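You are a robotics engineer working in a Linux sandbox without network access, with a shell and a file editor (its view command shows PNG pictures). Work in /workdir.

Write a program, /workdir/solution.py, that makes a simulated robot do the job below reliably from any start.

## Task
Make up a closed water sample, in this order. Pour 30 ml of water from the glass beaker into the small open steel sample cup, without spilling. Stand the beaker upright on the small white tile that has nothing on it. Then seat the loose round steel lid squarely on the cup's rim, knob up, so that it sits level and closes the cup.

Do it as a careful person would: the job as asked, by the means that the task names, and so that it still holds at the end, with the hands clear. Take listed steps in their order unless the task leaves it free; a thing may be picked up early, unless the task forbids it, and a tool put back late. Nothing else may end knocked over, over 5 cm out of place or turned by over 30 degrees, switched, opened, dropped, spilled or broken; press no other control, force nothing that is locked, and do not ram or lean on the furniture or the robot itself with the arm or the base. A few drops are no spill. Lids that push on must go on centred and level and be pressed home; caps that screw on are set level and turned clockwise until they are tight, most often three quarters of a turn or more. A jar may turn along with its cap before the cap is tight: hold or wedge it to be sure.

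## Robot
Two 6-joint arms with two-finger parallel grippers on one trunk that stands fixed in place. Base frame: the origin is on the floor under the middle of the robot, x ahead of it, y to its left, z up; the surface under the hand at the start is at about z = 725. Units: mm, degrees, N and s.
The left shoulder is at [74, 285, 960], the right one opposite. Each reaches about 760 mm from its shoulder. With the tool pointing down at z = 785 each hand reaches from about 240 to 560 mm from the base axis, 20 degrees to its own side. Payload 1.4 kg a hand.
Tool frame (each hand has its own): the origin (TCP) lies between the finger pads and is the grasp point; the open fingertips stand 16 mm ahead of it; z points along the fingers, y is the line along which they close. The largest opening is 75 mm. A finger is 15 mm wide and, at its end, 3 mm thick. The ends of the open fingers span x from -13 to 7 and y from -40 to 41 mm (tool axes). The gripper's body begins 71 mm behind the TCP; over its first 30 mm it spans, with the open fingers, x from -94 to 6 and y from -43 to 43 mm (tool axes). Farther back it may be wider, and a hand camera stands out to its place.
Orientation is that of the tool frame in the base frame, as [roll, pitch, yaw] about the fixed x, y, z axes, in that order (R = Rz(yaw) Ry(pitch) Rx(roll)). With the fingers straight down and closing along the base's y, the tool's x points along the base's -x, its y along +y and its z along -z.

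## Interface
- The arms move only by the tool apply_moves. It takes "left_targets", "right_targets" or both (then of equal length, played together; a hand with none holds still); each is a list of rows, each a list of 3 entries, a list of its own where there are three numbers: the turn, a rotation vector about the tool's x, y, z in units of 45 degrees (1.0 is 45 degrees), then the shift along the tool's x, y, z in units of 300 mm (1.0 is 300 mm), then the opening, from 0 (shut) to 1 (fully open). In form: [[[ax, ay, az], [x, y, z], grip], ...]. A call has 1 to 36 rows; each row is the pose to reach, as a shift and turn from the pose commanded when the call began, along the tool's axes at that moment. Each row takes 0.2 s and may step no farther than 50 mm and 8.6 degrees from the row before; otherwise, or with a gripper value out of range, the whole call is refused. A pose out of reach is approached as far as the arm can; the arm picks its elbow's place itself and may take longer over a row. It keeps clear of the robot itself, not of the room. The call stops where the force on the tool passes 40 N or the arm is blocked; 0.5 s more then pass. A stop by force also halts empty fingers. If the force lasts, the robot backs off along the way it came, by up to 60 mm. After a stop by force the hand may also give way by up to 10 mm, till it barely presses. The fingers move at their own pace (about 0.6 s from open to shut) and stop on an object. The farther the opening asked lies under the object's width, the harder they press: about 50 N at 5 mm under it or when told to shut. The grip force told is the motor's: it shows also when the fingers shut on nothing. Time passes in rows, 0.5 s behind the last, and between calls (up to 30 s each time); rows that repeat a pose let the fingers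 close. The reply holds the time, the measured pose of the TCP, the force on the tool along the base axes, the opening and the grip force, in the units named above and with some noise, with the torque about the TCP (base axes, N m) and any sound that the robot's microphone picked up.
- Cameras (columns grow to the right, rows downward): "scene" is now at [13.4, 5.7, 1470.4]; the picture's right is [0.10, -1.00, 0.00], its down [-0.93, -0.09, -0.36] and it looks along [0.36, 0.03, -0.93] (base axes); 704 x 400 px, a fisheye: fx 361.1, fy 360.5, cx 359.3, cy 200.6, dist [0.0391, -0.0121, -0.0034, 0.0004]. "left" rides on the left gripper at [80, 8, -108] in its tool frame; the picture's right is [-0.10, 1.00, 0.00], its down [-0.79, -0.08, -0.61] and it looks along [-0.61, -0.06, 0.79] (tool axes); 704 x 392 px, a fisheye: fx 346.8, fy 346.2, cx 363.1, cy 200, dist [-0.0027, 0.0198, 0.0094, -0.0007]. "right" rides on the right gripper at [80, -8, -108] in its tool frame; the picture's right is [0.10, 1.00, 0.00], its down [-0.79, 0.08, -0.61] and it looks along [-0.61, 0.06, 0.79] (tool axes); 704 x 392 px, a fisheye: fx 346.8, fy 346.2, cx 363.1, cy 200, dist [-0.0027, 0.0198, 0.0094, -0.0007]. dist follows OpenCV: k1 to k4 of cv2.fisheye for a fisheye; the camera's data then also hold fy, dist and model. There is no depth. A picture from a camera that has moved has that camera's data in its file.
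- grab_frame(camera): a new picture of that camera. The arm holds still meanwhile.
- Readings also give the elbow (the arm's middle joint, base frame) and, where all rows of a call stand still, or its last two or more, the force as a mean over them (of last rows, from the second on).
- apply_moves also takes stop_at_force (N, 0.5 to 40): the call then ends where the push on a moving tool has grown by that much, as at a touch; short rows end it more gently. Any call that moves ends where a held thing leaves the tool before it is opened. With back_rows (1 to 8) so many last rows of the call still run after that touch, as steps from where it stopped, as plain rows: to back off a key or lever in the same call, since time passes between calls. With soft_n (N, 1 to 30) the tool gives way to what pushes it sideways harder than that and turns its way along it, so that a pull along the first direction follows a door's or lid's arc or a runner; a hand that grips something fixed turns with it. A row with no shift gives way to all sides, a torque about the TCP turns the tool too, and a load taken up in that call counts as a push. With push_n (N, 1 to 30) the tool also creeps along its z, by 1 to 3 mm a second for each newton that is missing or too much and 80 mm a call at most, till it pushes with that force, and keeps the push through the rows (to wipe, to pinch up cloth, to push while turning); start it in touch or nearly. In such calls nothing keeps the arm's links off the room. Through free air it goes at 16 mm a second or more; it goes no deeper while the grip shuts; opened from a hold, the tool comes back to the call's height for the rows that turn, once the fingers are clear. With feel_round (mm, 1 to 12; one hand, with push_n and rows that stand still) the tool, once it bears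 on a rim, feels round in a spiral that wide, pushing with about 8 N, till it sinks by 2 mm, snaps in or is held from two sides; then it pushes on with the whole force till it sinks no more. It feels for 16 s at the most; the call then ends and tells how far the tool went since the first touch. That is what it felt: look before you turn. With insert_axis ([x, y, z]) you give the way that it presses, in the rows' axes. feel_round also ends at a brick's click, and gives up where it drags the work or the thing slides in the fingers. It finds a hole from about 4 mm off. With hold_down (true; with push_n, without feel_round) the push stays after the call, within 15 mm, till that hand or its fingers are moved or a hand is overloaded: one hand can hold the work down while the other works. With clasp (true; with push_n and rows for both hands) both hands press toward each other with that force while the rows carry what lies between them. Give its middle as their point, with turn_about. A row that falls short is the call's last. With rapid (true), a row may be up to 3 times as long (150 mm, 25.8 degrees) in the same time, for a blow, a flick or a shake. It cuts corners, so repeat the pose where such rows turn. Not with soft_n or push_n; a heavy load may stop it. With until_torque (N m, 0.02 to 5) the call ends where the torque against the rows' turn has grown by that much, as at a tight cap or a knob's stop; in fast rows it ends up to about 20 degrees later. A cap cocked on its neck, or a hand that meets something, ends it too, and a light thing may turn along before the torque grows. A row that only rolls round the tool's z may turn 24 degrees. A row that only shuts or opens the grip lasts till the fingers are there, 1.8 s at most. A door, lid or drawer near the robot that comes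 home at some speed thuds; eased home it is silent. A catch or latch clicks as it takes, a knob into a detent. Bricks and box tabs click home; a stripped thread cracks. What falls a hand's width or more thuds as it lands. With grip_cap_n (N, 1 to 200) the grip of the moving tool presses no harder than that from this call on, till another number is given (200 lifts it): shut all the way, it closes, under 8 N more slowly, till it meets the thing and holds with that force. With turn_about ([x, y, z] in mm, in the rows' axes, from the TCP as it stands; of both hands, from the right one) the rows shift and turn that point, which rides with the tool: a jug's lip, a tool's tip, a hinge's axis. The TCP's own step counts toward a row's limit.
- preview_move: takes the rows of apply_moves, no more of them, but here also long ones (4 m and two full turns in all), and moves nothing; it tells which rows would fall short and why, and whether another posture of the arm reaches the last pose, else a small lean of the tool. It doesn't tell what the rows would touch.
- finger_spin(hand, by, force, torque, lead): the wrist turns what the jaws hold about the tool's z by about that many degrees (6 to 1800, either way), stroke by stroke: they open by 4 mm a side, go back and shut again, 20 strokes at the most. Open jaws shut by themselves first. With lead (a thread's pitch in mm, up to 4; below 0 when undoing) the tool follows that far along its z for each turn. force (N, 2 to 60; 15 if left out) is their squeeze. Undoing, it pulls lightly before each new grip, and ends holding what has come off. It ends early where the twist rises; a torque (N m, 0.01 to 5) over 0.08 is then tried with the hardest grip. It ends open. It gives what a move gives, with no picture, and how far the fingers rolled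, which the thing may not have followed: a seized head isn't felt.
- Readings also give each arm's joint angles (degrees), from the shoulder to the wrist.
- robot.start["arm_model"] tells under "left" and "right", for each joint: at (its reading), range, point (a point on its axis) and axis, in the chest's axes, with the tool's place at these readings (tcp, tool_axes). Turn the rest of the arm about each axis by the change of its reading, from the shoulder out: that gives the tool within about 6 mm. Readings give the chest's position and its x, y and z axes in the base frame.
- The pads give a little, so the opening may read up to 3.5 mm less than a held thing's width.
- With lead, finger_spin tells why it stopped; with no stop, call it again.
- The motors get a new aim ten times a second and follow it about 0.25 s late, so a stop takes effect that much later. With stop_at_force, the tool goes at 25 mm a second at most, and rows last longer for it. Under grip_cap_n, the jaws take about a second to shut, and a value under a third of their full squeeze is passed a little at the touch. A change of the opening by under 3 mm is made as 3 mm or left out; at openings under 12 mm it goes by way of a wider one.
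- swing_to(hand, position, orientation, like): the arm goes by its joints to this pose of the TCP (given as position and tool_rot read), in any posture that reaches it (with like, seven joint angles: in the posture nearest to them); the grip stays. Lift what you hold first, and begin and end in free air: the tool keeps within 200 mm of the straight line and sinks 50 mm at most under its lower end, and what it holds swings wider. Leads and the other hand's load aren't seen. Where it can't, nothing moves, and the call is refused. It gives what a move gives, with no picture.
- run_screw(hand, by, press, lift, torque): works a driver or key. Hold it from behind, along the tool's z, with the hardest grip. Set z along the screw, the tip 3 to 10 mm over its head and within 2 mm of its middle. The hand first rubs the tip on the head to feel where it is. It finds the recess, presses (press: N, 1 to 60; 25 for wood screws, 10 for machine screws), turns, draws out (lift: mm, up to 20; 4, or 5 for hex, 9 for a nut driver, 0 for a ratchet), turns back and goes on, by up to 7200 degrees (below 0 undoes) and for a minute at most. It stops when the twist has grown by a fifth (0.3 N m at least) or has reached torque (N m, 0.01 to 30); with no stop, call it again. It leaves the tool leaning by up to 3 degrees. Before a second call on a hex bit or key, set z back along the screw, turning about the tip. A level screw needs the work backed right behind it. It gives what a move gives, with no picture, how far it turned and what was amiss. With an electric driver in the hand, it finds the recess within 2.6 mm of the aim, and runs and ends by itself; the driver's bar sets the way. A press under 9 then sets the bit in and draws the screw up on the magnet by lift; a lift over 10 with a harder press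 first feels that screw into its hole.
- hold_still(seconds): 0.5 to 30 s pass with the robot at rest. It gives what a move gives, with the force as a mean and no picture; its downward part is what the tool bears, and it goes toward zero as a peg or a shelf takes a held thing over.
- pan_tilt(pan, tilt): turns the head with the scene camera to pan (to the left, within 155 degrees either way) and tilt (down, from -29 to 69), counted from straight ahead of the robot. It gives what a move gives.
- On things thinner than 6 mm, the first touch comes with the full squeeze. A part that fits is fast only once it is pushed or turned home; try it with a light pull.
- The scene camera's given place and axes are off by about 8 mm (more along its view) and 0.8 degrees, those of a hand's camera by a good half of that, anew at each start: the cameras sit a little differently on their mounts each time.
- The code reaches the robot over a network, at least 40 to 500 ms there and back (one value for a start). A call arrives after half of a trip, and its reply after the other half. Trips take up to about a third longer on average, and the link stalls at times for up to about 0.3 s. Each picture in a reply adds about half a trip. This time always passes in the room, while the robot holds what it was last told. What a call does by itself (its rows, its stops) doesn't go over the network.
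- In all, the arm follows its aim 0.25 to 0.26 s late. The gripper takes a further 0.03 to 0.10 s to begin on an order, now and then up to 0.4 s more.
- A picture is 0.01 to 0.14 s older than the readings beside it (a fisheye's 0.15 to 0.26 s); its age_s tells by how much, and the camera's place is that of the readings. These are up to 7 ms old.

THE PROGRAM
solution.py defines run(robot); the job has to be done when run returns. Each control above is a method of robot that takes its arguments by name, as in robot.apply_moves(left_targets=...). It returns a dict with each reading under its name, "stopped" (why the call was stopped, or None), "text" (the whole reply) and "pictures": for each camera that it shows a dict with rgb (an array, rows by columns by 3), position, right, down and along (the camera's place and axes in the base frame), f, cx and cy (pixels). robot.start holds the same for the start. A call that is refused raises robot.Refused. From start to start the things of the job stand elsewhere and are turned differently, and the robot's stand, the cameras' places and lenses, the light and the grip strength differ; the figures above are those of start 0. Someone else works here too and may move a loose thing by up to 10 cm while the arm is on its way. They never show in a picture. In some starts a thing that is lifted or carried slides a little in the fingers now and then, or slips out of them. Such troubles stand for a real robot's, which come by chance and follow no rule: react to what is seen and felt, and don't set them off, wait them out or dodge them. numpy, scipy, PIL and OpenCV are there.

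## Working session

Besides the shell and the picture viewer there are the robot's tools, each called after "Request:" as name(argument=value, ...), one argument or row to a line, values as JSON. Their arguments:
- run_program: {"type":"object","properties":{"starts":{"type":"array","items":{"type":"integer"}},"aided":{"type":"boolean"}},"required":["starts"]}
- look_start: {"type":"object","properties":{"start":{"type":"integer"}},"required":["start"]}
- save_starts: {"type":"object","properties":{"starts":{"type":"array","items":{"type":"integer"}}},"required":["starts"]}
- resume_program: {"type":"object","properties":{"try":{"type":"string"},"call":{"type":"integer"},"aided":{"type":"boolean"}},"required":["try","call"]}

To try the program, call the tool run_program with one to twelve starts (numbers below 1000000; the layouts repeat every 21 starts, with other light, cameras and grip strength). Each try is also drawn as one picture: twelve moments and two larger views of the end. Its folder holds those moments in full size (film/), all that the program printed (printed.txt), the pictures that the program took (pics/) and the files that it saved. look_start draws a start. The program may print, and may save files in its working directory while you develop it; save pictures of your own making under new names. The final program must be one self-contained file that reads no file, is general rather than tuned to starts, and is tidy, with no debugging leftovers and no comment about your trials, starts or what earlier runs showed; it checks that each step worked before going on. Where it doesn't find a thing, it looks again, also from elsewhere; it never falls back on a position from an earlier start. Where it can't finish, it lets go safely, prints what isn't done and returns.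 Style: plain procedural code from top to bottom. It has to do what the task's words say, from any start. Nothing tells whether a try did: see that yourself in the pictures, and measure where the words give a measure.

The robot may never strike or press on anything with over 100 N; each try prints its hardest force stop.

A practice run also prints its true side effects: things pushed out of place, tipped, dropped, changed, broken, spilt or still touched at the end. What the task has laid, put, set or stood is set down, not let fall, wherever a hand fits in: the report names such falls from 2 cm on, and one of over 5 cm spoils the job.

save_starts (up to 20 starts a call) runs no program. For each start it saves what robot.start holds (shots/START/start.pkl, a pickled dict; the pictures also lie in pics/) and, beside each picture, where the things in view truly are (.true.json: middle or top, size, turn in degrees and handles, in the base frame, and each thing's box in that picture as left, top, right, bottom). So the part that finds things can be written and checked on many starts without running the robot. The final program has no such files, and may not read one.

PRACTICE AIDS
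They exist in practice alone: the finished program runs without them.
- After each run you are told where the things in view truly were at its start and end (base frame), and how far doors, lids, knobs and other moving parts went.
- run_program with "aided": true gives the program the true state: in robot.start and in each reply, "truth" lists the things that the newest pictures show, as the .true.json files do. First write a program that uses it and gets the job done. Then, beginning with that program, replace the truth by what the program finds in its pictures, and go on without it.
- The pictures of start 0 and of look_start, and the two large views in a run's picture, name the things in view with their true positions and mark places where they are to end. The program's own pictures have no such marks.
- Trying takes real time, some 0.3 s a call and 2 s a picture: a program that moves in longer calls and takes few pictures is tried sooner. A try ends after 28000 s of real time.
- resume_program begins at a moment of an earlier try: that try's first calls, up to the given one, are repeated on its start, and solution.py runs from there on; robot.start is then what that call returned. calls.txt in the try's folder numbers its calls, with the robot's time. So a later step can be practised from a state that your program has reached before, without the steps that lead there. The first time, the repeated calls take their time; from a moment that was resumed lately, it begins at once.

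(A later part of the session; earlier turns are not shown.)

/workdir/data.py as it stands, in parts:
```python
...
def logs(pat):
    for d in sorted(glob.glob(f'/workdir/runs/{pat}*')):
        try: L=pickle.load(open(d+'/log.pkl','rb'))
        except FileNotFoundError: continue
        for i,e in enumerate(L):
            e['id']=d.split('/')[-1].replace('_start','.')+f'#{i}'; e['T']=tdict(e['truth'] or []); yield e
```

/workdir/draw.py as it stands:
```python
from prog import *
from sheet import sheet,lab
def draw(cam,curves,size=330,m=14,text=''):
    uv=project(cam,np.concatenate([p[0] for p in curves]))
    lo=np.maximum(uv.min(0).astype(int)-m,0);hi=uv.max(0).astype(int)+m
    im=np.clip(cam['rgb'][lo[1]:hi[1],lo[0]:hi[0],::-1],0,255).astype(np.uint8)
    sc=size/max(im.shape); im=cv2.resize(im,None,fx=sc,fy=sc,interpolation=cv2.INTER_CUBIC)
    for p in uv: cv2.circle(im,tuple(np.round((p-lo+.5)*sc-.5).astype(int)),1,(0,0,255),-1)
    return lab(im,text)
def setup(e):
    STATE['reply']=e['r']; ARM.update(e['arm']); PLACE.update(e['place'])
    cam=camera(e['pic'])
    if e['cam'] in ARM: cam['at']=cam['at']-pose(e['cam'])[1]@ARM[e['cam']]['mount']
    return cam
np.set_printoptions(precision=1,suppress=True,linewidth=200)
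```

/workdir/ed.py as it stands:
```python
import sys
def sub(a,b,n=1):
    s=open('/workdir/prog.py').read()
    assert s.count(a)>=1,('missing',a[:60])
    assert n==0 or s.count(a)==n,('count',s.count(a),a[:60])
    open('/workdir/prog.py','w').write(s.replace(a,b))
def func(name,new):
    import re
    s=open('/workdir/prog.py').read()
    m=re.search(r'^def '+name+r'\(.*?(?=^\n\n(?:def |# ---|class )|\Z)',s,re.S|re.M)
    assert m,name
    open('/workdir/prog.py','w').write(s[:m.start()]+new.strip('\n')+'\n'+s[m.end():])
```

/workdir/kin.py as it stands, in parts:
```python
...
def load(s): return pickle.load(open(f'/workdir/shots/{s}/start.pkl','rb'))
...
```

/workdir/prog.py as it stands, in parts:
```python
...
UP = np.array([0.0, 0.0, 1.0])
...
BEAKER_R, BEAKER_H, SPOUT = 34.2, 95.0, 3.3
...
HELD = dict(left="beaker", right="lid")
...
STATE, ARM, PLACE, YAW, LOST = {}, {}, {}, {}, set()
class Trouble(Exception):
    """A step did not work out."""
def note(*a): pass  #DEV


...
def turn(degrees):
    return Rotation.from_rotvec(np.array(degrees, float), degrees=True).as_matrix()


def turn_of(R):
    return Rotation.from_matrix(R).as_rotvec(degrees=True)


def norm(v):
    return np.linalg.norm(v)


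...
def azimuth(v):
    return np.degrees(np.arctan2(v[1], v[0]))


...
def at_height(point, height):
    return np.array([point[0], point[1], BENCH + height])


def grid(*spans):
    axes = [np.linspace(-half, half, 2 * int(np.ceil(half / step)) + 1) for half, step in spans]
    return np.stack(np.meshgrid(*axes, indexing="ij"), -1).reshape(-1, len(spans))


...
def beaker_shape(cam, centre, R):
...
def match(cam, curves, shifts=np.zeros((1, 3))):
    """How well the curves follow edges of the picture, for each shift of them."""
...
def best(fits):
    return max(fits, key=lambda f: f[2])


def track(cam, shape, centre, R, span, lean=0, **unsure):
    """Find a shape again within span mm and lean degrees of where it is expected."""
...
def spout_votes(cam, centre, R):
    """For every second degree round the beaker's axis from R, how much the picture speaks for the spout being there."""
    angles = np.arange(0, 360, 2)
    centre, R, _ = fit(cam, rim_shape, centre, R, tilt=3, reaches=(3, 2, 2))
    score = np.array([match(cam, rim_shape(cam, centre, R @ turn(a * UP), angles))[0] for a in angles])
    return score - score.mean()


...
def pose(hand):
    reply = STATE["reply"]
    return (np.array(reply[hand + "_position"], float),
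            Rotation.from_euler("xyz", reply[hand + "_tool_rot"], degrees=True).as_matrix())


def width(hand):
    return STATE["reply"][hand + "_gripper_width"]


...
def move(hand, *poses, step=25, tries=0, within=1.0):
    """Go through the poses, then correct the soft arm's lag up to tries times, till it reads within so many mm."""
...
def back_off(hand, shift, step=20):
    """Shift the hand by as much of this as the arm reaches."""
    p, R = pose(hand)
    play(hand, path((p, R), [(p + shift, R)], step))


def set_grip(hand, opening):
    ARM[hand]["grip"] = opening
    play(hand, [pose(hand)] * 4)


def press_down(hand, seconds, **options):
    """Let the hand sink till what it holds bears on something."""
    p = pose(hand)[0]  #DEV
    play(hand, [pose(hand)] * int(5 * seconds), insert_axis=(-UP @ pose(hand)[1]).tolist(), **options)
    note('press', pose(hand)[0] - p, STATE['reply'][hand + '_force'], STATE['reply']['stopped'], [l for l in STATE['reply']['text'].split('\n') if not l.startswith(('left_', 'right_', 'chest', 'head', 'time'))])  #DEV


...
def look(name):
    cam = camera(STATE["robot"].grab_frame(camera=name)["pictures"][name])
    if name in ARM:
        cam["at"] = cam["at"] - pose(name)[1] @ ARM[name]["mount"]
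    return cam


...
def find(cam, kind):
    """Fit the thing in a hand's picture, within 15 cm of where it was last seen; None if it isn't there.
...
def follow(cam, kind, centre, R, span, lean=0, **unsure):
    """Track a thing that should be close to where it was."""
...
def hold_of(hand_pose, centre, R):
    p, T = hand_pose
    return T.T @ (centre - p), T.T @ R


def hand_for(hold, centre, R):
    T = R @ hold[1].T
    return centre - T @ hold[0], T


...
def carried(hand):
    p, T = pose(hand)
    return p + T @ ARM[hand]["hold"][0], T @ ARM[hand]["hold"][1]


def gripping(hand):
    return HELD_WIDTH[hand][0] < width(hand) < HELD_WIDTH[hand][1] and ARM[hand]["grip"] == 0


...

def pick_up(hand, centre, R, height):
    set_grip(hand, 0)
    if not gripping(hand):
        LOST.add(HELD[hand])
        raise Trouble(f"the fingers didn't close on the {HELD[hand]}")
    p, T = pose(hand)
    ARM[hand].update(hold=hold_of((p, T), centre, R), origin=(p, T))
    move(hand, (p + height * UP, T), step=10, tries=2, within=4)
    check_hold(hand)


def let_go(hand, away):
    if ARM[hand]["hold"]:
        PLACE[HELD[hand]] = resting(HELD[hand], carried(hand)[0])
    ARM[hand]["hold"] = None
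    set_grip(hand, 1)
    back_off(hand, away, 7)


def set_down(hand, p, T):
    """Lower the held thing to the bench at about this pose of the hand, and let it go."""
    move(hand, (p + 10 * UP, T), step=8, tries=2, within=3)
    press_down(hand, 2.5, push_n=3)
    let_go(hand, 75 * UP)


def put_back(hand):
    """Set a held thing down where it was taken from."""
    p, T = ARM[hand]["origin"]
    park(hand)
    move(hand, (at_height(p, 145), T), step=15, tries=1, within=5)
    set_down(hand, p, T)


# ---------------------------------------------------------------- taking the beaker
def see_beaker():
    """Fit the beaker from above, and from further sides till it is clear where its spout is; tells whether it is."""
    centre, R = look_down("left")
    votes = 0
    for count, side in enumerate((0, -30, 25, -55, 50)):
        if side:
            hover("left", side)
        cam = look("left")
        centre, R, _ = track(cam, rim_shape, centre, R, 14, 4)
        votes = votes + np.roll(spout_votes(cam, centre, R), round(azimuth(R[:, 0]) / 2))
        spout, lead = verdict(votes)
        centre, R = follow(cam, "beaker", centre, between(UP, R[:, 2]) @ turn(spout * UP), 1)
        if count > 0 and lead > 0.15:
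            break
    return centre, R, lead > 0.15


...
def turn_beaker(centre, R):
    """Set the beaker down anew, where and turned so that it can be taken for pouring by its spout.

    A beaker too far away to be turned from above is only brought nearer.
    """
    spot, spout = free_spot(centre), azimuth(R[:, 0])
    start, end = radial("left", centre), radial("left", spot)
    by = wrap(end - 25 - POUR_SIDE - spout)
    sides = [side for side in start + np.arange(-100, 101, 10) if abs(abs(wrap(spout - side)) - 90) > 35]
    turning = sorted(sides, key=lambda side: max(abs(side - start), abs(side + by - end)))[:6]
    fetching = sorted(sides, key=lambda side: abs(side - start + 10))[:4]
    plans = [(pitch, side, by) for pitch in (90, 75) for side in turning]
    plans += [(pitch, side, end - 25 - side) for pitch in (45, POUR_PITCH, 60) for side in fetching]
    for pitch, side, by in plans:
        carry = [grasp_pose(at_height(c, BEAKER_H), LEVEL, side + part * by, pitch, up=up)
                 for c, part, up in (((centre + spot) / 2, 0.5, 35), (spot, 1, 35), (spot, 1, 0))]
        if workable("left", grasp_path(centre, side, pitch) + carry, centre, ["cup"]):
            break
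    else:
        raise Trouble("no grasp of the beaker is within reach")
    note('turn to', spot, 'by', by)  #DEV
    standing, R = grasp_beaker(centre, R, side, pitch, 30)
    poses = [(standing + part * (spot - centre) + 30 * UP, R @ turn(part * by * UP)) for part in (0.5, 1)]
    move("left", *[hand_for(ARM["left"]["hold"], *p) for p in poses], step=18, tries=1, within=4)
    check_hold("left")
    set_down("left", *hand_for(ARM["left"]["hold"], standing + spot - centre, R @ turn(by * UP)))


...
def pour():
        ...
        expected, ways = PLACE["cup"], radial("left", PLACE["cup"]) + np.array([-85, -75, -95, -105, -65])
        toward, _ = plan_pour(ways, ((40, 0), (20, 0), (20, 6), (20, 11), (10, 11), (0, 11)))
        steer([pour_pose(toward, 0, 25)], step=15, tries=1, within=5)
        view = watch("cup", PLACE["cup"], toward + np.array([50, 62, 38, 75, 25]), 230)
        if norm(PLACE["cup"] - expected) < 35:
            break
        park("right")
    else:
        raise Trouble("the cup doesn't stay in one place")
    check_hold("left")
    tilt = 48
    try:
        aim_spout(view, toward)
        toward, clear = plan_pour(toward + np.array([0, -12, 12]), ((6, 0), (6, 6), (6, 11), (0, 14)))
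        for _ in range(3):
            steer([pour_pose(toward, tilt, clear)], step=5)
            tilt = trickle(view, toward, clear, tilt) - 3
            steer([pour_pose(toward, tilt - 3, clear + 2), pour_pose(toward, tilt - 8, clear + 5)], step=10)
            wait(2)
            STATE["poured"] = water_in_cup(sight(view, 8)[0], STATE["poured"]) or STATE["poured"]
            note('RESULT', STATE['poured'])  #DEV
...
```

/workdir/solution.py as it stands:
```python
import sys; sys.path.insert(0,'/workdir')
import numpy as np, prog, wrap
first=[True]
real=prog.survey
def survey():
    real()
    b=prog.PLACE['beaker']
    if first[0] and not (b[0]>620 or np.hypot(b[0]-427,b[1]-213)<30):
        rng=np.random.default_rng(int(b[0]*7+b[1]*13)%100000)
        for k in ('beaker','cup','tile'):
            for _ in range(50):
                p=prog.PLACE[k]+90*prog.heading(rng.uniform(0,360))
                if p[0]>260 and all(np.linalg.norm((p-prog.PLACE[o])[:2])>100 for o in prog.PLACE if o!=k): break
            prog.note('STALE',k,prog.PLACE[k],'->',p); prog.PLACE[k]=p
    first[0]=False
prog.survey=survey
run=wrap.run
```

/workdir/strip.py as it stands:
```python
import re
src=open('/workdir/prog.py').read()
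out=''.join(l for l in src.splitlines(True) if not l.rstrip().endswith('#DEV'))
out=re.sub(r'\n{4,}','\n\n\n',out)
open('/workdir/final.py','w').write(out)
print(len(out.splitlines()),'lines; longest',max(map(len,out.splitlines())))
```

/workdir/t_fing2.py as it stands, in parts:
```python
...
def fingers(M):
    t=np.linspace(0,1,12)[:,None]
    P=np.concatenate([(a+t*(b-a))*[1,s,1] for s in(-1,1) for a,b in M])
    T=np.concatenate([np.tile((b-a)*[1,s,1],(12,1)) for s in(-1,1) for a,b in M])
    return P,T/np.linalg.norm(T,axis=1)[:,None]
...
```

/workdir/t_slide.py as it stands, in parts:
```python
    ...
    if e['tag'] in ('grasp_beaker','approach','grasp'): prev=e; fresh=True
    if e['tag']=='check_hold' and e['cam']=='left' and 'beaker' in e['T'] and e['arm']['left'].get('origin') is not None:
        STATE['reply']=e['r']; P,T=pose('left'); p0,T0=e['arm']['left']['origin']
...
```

View /workdir/view/s.png

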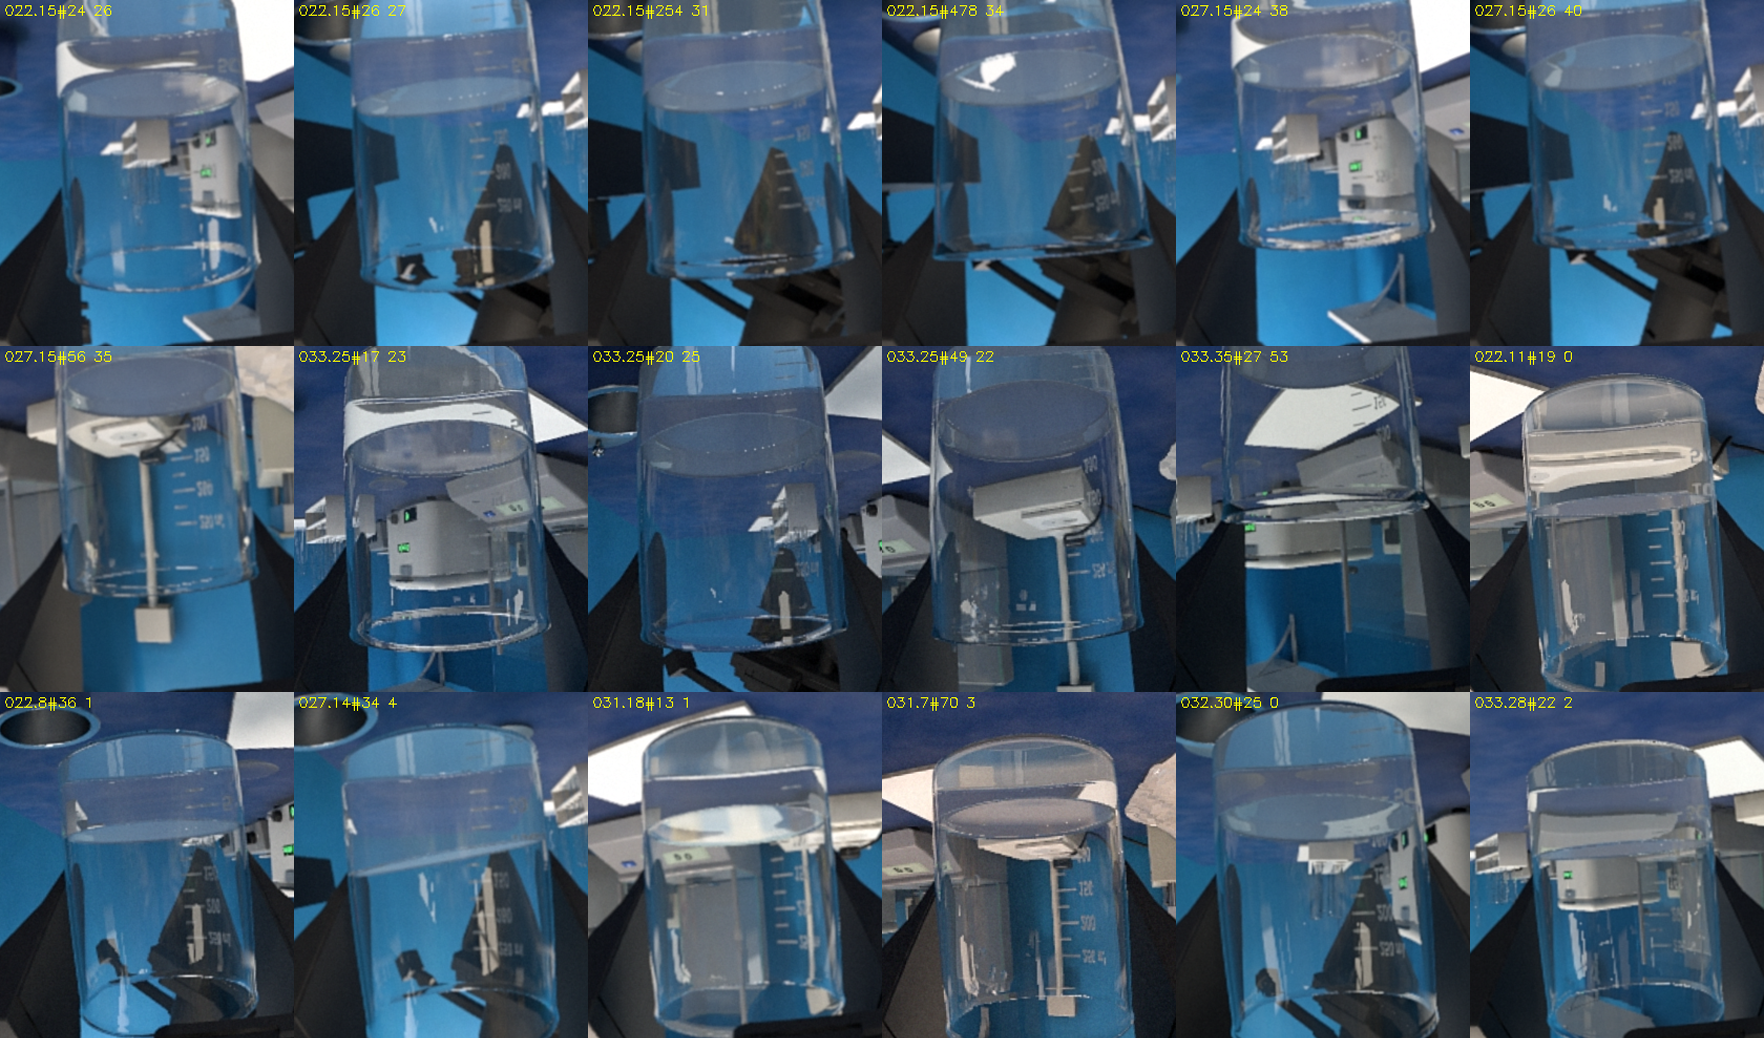

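```bash
cd /workdir && cat > t_slide3.py <<'E'
from draw import *
import pickle,sys,time
from multiprocessing import Pool
H=pickle.load(open('view/holds.pkl','rb'))
def held_shape(cam,c,R):
    cs=beaker_shape(cam,c,R)
    return [(*cs[0][:2],'step')]+cs[1:]
def one(i):
    e=H[i]; cam=setup(e); ARM['left']['hold']=e['hold0']
    c0,R0=carried('left'); T=pose('left')[1]
    fwd=np.cross(T[:,1],R0[:,2]); F=np.stack([fwd,T[:,1],R0[:,2]],1)
    g=grid((6,2),(2,1),(32,0.5)); g[:,2]-=26
    res={}
    t=time.process_time()
    for name,shape in (('dark',beaker_shape),('step',held_shape)):
        prof=np.zeros(len(np.unique(g[:,2]))); bests=[]
        for a in (-6,-3,0,3,6):
          for b in (-2,0,2):
            R=turn(a*T[:,1]+b*fwd)@R0; c=c0+(R-R0)[:,2]*40
            s=np.zeros(len(g))
            for lo in (-60,-38,-16):
                m=(g[:,2]>=lo)&(g[:,2]<lo+22.1); mid=(lo+11)*R[:,2]
                s[m]=match(cam,shape(cam,c+mid,R),g[m]@np.stack([fwd,T[:,1],R[:,2]])-mid)
            prof=np.maximum(prof,s.reshape(-1,len(prof)).max(0))
        res[name]=prof[::-1]
    z=-np.unique(g[:,2])[::-1]
    return e['id'],e['pitch'],e['slide'],z,res,time.process_time()-t
if __name__=='__main__':
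    cv2.setNumThreads(1)
    with Pool(2) as P: out=P.map(one,range(len(H)))
    pickle.dump(out,open('view/prof.pkl','wb'))
    for name in ('dark','step'):
        bad=0
        for id,pitch,s,z,res,t in out:
            p=res[name]; k=p.argmax(); near=np.abs(z-s+2)<7
            margin=p[near].max()-p[~near].max()
            if margin<0.03 or s>12: print(name,id,'p%.0f'%pitch,'true %.0f got %.0f score %.2f margin %.2f at0 %.2f'%(s,z[k],p[k],margin,p[np.abs(z)<6].max()),'BAD'*bool(margin<0))
    print(t)
E
OMP_NUM_THREADS=1 OPENBLAS_NUM_THREADS=1 timeout 570 python3 t_slide3.py
```

```text
dark 022.15#15 p87 true 37 got 37 score 0.57 margin 0.13 at0 0.35 
dark 022.15#24 p34 true 26 got 20 score 0.36 margin 0.02 at0 0.34 
dark 022.15#26 p34 true 27 got 20 score 0.45 margin 0.08 at0 0.31 
dark 022.15#254 p34 true 31 got 22 score 0.30 margin 0.02 at0 0.29 
dark 022.15#478 p34 true 34 got 31 score 0.28 margin 0.02 at0 0.24 
dark 022.16#14 p86 true -2 got 6 score 0.57 margin -0.01 at0 0.57 BAD
dark 027.15#24 p34 true 38 got 32 score 0.32 margin 0.02 at0 0.30 
dark 027.15#26 p34 true 40 got 32 score 0.31 margin 0.00 at0 0.25 
dark 027.15#56 p34 true 35 got 32 score 0.33 margin 0.04 at0 0.26 
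dark 031.10#11 p86 true 3 got -2 score 0.49 margin 0.02 at0 0.49 
dark 031.19#11 p87 true 21 got 24 score 0.49 margin 0.08 at0 0.33 
dark 031.19#12 p87 true 22 got 20 score 0.58 margin 0.07 at0 0.41 
dark 032.26#11 p87 true -4 got 2 score 0.47 margin -0.01 at0 0.47 BAD
dark 032.36#13 p87 true 19 got 18 score 0.48 margin 0.09 at0 0.34 
dark 032.36#14 p87 true 27 got 27 score 0.56 margin 0.03 at0 0.43 
dark 033.25#17 p36 true 23 got 24 score 0.35 margin 0.02 at0 0.32 
dark 033.25#20 p36 true 25 got 22 score 0.31 margin 0.06 at0 0.25 
dark 033.25#49 p36 true 22 got 24 score 0.31 margin 0.03 at0 0.25 
dark 033.33#69 p33 true 3 got -4 score 0.25 margin 0.02 at0 0.25 
dark 033.34#14 p86 true -0 got 0 score 0.43 margin 0.03 at0 0.43 
dark 033.35#27 p36 true 53 got 38 score 0.27 margin -0.00 at0 0.23 BAD
step 022.15#15 p87 true 37 got 38 score 0.64 margin 0.10 at0 0.34 
step 022.15#24 p34 true 26 got 22 score 0.46 margin 0.10 at0 0.36 
step 022.15#26 p34 true 27 got 21 score 0.52 margin 0.16 at0 0.36 
step 022.15#254 p34 true 31 got 22 score 0.37 margin 0.04 at0 0.30 
step 022.15#478 p34 true 34 got 28 score 0.40 margin 0.08 at0 0.26 
step 022.16#14 p86 true -2 got 2 score 0.72 margin 0.01 at0 0.72 
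step 027.15#24 p34 true 38 got 36 score 0.40 margin 0.05 at0 0.31 
step 027.15#26 p34 true 40 got 34 score 0.38 margin 0.05 at0 0.28 
step 027.15#56 p34 true 35 got 33 score 0.33 margin 0.02 at0 0.29 
step 031.19#11 p87 true 21 got 22 score 0.58 margin 0.06 at0 0.35 
step 031.19#12 p87 true 22 got 19 score 0.70 margin 0.11 at0 0.44 
step 032.36#13 p87 true 19 got 15 score 0.57 margin 0.08 at0 0.37 
step 032.36#14 p87 true 27 got 28 score 0.67 margin 0.11 at0 0.43 
step 033.25#17 p36 true 23 got 22 score 0.47 margin 0.09 at0 0.38 
step 033.25#20 p36 true 25 got 20 score 0.38 margin 0.12 at0 0.26 
step 033.25#49 p36 true 22 got 22 score 0.32 margin 0.01 at0 0.28 
step 033.35#27 p36 true 53 got 52 score 0.37 margin 0.08 at0 0.23 
0.44992514900000913
```

```bash
cd /workdir && python3 - <<'E'
from ed import *
func('check_hold','''def slid_beaker(cam, centre, R):
    """The beaker's pose after any slide down through the fingers, with its rim taken as the pale edge it is there."""
    sideways = pose("left")[1][:, 1]
    ahead = np.cross(sideways, R[:, 2])
    found = []
    for nod, roll in grid((6, 3), (2, 2)):
        turned = turn(nod * sideways + roll * ahead) @ R
        shifts = grid((6, 2), (2, 1), (10, 0.5)) @ [ahead, sideways, turned[:, 2]]
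        for drop in (5, 26, 47):
            rim = centre - 40 * R[:, 2] + (40 - drop) * turned[:, 2]
            score = match(cam, [(*curve[:2], "step") for curve in beaker_shape(cam, rim, turned)], shifts)
            found.append((rim + shifts[score.argmax()], turned, score.max()))
    return best(found)[:2]


def check_hold(hand):
    """See how the thing now sits in the fingers. Tells whether it has stayed in place there."""
    if not gripping(hand):
        raise Trouble(f"the {HELD[hand]} isn't in the fingers")
    cam, before = look(hand), carried(hand)
    now = slid_beaker(cam, *before) if hand == "left" else before
    firm = norm(now[0] - before[0]) < 13
    if firm:
        now = follow(cam, HELD[hand], *now, dict(left=3, right=12)[hand], 4)
    new = hold_of(pose(hand), *now)  #DEV
    note('hold', new[0], new[0] - ARM[hand]['hold'][0], turn_of(ARM[hand]['hold'][1].T @ new[1]), width(hand), firm)  #DEV
    ARM[hand]["hold"] = hold_of(pose(hand), *now)
    return firm
''')
func('pick_up','''def pick_up(hand, centre, R, height):
    """Close the fingers on the thing and lift it; if it slides in them, set it down again at once."""
    set_grip(hand, 0)
    if not gripping(hand):
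        LOST.add(HELD[hand])
        raise Trouble(f"the fingers didn't close on the {HELD[hand]}")
    p, T = pose(hand)
    ARM[hand].update(hold=hold_of((p, T), centre, R), origin=(centre, R))
    move(hand, (p + height * UP, T), step=10, tries=2, within=4)
    if not check_hold(hand):
        set_down(hand, centre, R)
        raise Trouble(f"the {HELD[hand]} slid in the fingers")
''')
func('set_down','''def set_down(hand, centre, R):
    """Lower the held thing till it rests at about this pose, and let it go."""
    move(hand, hand_for(ARM[hand]["hold"], centre + 12 * UP, R), step=8, tries=2, within=3)
    press_down(hand, 2.5, push_n=3)
    let_go(hand, 75 * UP)
''')
func('put_back','''def put_back(hand):
    """Set a held thing down where it was taken from."""
    centre, R = ARM[hand]["origin"]
    high = at_height(centre, dict(left=BEAKER_H + 65, right=BEAKER_H + 25)[hand])
    back_off(hand, max(high[2] - carried(hand)[0][2], 0) * UP, 15)
    move(hand, hand_for(ARM[hand]["hold"], high, R), step=15, tries=1, within=5)
    set_down(hand, centre, R)
''')
sub('''    set_down("left", *hand_for(ARM["left"]["hold"], standing + spot - centre, R @ turn(by * UP)))''','''    set_down("left", standing + spot - centre, R @ turn(by * UP))''')
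sub('''        raise Trouble("the cup doesn't stay in one place")
    check_hold("left")
''','''        raise Trouble("the cup doesn't stay in one place")
    if not check_hold("left"):
        put_back("left")
        raise Trouble("the beaker slid in the fingers")
''')
sub('''        cam = look("left")
        centre, R, _ = track(cam, rim_shape, centre, R, 14, 4)
        votes = votes + np.roll(spout_votes(cam, centre, R), round(azimuth(R[:, 0]) / 2))
''','''        cam = look("left")
        centre, R = find(cam, "beaker") or (centre, R)
        votes = votes + np.roll(spout_votes(cam, centre, R), round(azimuth(R[:, 0]) / 2))
''')
E
cat > t_slide4.py <<'E'
from draw import *
import pickle,sys,time,prog
from multiprocessing import Pool
H=pickle.load(open('view/holds.pkl','rb'))
def one(i):
    e=H[i]; cam=setup(e); ARM['left']['hold']=e['hold0']
    prog.look=lambda n: cam
    got=[]; prog.note=lambda *a: got.append(a)
    b=carried('left'); s=slid_beaker(cam,*b)
    try: firm=check_hold('left')
    except Trouble as t: return f"{e['id']} TROUBLE {got}"
    old=[m for m in e['notes'] if m[0]=='hold'][0][1]
    d=ARM['left']['hold'][0]-old
    q=[g[4] for g in got if g[0]=='  follow']
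    if firm!=(e['slide']<12) or not firm or norm(d)>2.5 or norm(s[0]-b[0])>8 or float(q[0])<.33:
        return f"{e['id']} p{e['pitch']:.0f} true {e['slide']:.0f} firm {firm} scan {(s[0]-b[0])@b[1]} {norm(s[0]-b[0]):.1f} vs old {d} {q}"
if __name__=='__main__':
    cv2.setNumThreads(1)
    with Pool(2) as P:
        for r in P.imap(one,range(len(H))):
            if r: print(r)
    print(len(H))
E
OMP_NUM_THREADS=1 OPENBLAS_NUM_THREADS=1 timeout 570 python3 t_slide4.py
```

```text
022.12#13 p53 true 1 firm True scan [-2.5 -0.2  3.4] 4.2 vs old [ 2.9 -0.6 -1.9] ['0.49']
022.12#25 p42 true 1 firm True scan [-2.1 -1.3  3.4] 4.2 vs old [ 2.3 -0.4 -2.1] ['0.46']
022.15#14 p87 true 1 firm True scan [2.2 0.5 1.5] 2.7 vs old [ 1.5 -0.4 -2.4] ['0.48']
022.15#15 p87 true 37 firm False scan [  3.8   1.7 -38.5] 38.7 vs old [ 2.2  1.3 27. ] []
022.15#24 p34 true 26 firm False scan [ -1.   -4.2 -21.5] 21.9 vs old [26.  -1.8  7.1] []
022.15#26 p34 true 27 firm False scan [ -0.9  -4.2 -21. ] 21.5 vs old [17.3  0.9  7.3] []
022.15#254 p34 true 31 firm False scan [ -5.8  -5.5 -22.6] 24.0 vs old [8.6 5.1 4.2] []
022.15#478 p34 true 34 firm False scan [ -4.2  -5.9 -28.1] 29.0 vs old [ 6.5 -3.4 -0.1] []
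022.16#24 p28 true -1 firm True scan [ 1.5  3.9 -0.1] 4.2 vs old [ 0.2  2.  -6.2] ['0.42']
022.8#34 p31 true 1 firm True scan [-1.1 -1.6  1. ] 2.2 vs old [-0.2  0.7 -3.2] ['0.44']
022.8#64 p31 true 2 firm True scan [ 0. -0.  2.] 2.0 vs old [-0.7 -0.9  2.6] ['0.46']
027.12#14 p54 true 2 firm True scan [-1.4 -1.7  2.4] 3.3 vs old [ 2.4  1.3 -2.1] ['0.45']
027.14#34 p34 true 4 firm True scan [-0.   0.   2.5] 2.5 vs old [-0.7 -1.1  3. ] ['0.47']
027.15#24 p34 true 38 firm False scan [  1.7   4.2 -35.5] 35.8 vs old [25.6  1.1 14.6] []
027.15#26 p34 true 40 firm False scan [ -3.1  -2.7 -33.5] 33.8 vs old [16.3  0.8  2.6] []
027.15#56 p34 true 35 firm False scan [ -3.1  -2.7 -33. ] 33.3 vs old [ 5.7 -0.2 -3.4] []
027.17#48 p35 true -1 firm True scan [-2.1 -1.   0.9] 2.5 vs old [ 0.9 -0.4 -2.9] ['0.45']
031.0#24 p31 true 0 firm True scan [ 0.  -0.   0.5] 0.5 vs old [-1.5  1.   6.1] ['0.41']
031.13#26 p35 true 5 firm True scan [-0.8  0.6  1.5] 1.8 vs old [ 1.6  0.8 -1.7] ['0.53']
031.13#54 p35 true -4 firm True scan [0.4 2.4 1.9] 3.1 vs old [ 0.8 -0.5 -3.1] ['0.42']
031.18#13 p35 true 1 firm True scan [-3.4 -2.5  0.4] 4.3 vs old [0.3 0.4 2.7] ['0.40']
031.18#15 p35 true 2 firm True scan [-1.6 -4.1  0.4] 4.4 vs old [-1.3 -1.3  3.9] ['0.41']
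031.19#11 p87 true 21 firm False scan [  0.7  -0.7 -22. ] 22.0 vs old [-1.1 -0.3  2.1] []
031.19#12 p87 true 22 firm False scan [ -0.7  -2.1 -19. ] 19.1 vs old [-0.4 -0.6 -1.1] []
031.6#60 p30 true 3 firm True scan [ 0.   0.  -0.5] 0.5 vs old [ 2.6 -0.7 -2.8] ['0.39']
031.7#20 p36 true 2 firm True scan [-2.4 -3.4  1.4] 4.4 vs old [-1.4 -0.9  2. ] ['0.41']
032.23#10 p33 true 1 firm True scan [-1.2 -1.7 -0.1] 2.1 vs old [ 2.9  2.7 -8.1] ['0.37']
032.23#42 p33 true 3 firm True scan [-5.8 -5.8 -1.2] 8.3 vs old [-0.   0.   0.1] ['0.44']
032.24#23 p40 true 3 firm True scan [-2.4 -3.5  3.4] 5.5 vs old [-1.1 -1.4  3.8] ['0.39']
032.26#21 p37 true -2 firm True scan [-0.1 -2.6  1.9] 3.3 vs old [-2.4 -1.5  4.7] ['0.41']
032.32#54 p31 true 0 firm True scan [-1.9  1.5  0.9] 2.6 vs old [ 1.5  1.  -2.1] ['0.37']
032.36#13 p87 true 19 firm False scan [  0.   0. -15.] 15.0 vs old [-0.2 -0.4 -1.7] []
032.36#14 p87 true 27 firm False scan [  0.9  -1.1 -28.5] 28.5 vs old [-2.1 -0.9  1.6] []
032.36#22 p35 true 4 firm True scan [-2.3 -3.4  0.4] 4.1 vs old [ 1.7  0.7 -2. ] ['0.46']
032.36#24 p35 true 7 firm True scan [ 0.1 -2.5  1.5] 2.9 vs old [-0.9 -0.8  3.3] ['0.47']
032.37#13 p87 true -2 firm True scan [ 2.  -0.3 -1. ] 2.2 vs old [ 2.4  0.2 -4.7] ['0.52']
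033.25#17 p36 true 23 firm False scan [ -2.8  -0.5 -22. ] 22.2 vs old [21.8  3.2 22.5] []
033.25#20 p36 true 25 firm False scan [ -4.   -7.  -20.6] 22.1 vs old [19.7 -0.3 23.7] []
033.25#49 p36 true 22 firm False scan [ -6.2  -5.3 -22.1] 23.6 vs old [10.5  0.6 21.7] []
033.31#26 p36 true 2 firm True scan [-1.1 -1.6  2. ] 2.8 vs old [-1.2  0.7  2.7] ['0.43']
033.33#53 p42 true 1 firm True scan [-2.1 -1.2  2.4] 3.4 vs old [-2.4  1.2  4. ] ['0.39']
033.33#68 p33 true 2 firm True scan [0. 0. 5.] 5.0 vs old [ 1.7  0.8 -1.9] ['0.37']
033.33#69 p33 true 3 firm True scan [0. 0. 3.] 3.0 vs old [ 0.5  0.6 -3.1] ['0.37']
033.35#27 p36 true 53 firm False scan [  2.   -0.7 -51.5] 51.5 vs old [51.6  0.6 18.5] []
033.35#75 p36 true 1 firm True scan [-2.  -1.1  2. ] 3.0 vs old [-0.6  0.7  3.5] ['0.42']
184
```

```bash
cd /workdir && cat > t_see.py <<'E'
from draw import *
import prog,data,time,sys
from multiprocessing import Pool
def one(e):
    old=[n for n in e['notes'] if n[0]=='  follow']
    if not old: return
    old=old[0]; cam=setup(e); got=[]
    prog.note=lambda *a: got.append(a)
    f=find(cam,'beaker'); n=got[-1]
    flag='DIFF' if norm(n[2]-old[2])>4 or norm(n[3]-old[3])>4 else ''
    return f"{e['id']} old {old[2]} {old[3][:2]} {old[4]} new {n[2]} {n[3][:2]} {n[4]} {'ok' if f else 'NONE'} {flag}"
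if __name__=='__main__':
    cv2.setNumThreads(1)
    es=(e for p in sys.argv[1:] for e in data.logs(p) if e['tag'] in('see_beaker',))
    with Pool(2) as P:
        for r in P.imap(one,es):
            if r: print(r,flush=True)
E
OMP_NUM_THREADS=1 OPENBLAS_NUM_THREADS=1 timeout 560 python3 t_see.py 027 031 032 033 > view/see.txt; wc -l view/see.txt; grep -E 'DIFF|NONE' view/see.txt | cut -c1-200
```

```text
188 view/see.txt
027.12#16 old [492.6 208.4 757.9] [-0.4  3.9] 0.37 new [499.5 204.7 815.5] [0.5 2.6] 0.50 ok DIFF
027.12#17 old [502.8 207.6 743.3] [-2.9 -4.2] 0.10 new [514.1 203.8 820.4] [1.4 4.6] 0.53 ok DIFF
027.12#67 old [525.7 207.2 806.2] [7.2 1.4] 0.14 new [550.  199.3 845.5] [ 0.  -0.7] 0.49 ok DIFF
027.12#74 old [502.  208.6 808.1] [1.1 6.8] 0.63 new [502.9 206.1 804.9] [-0.8  5.8] 0.61 ok DIFF
027.15#6 old [333.8 174.  817.6] [-1.   3.2] 0.51 new [336.2 173.2 812.1] [-3.5 -0.6] 0.50 ok DIFF
027.15#7 old [336.5 174.8 814.4] [-1.7  2. ] 0.58 new [337.3 172.5 810.9] [-3.2  1.8] 0.54 ok DIFF
027.15#18 old [320.1  52.9 811.4] [-2.   2.6] 0.53 new [319.6  54.  809.9] [4. 5.] 0.49 ok DIFF
027.20#6 old [401.  163.5 818.5] [-4.3 -5.9] 0.47 new [399.  165.3 821.9] [-1.8 -4.4] 0.63 ok DIFF
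031.10#4 old [505.2  81.7 814.1] [ 0.8 -2.5] 0.47 new [502.7  83.2 817.8] [2.  0.3] 0.54 ok DIFF
031.18#7 old [405.1 -32.5 818.3] [-4.4 -5.7] 0.50 new [401.8 -31.  823. ] [-4.7 -2.5] 0.50 ok DIFF
032.37#6 old [539.  167.1 816.9] [-1.8 -7.4] 0.39 new [532.1 167.3 826.4] [ 1.7 -3.6] 0.44 ok DIFF
033.33#19 old [497.5 203.  802.3] [2.4 1.6] 0.45 new [494.1 203.7 807.2] [2.2 5.5] 0.56 ok DIFF
033.33#59 old [505.1 203.5 804.9] [1. 3.] 0.45 new [501.8 204.  809.3] [2.  6.2] 0.55 ok DIFF
```

```bash
cd /workdir && python3 - <<'E'
from ed import *
sub('''        now = follow(cam, HELD[hand], *now, dict(left=3, right=12)[hand], 4)
''','''        now = follow(cam, HELD[hand], *before, 12, 4)
''')
E
python3 strip.py; cp wrap.py solution.py; cp prog.py prog_034.py; python3 -c "import solution"
```

```text
1142 lines; longest 120
```

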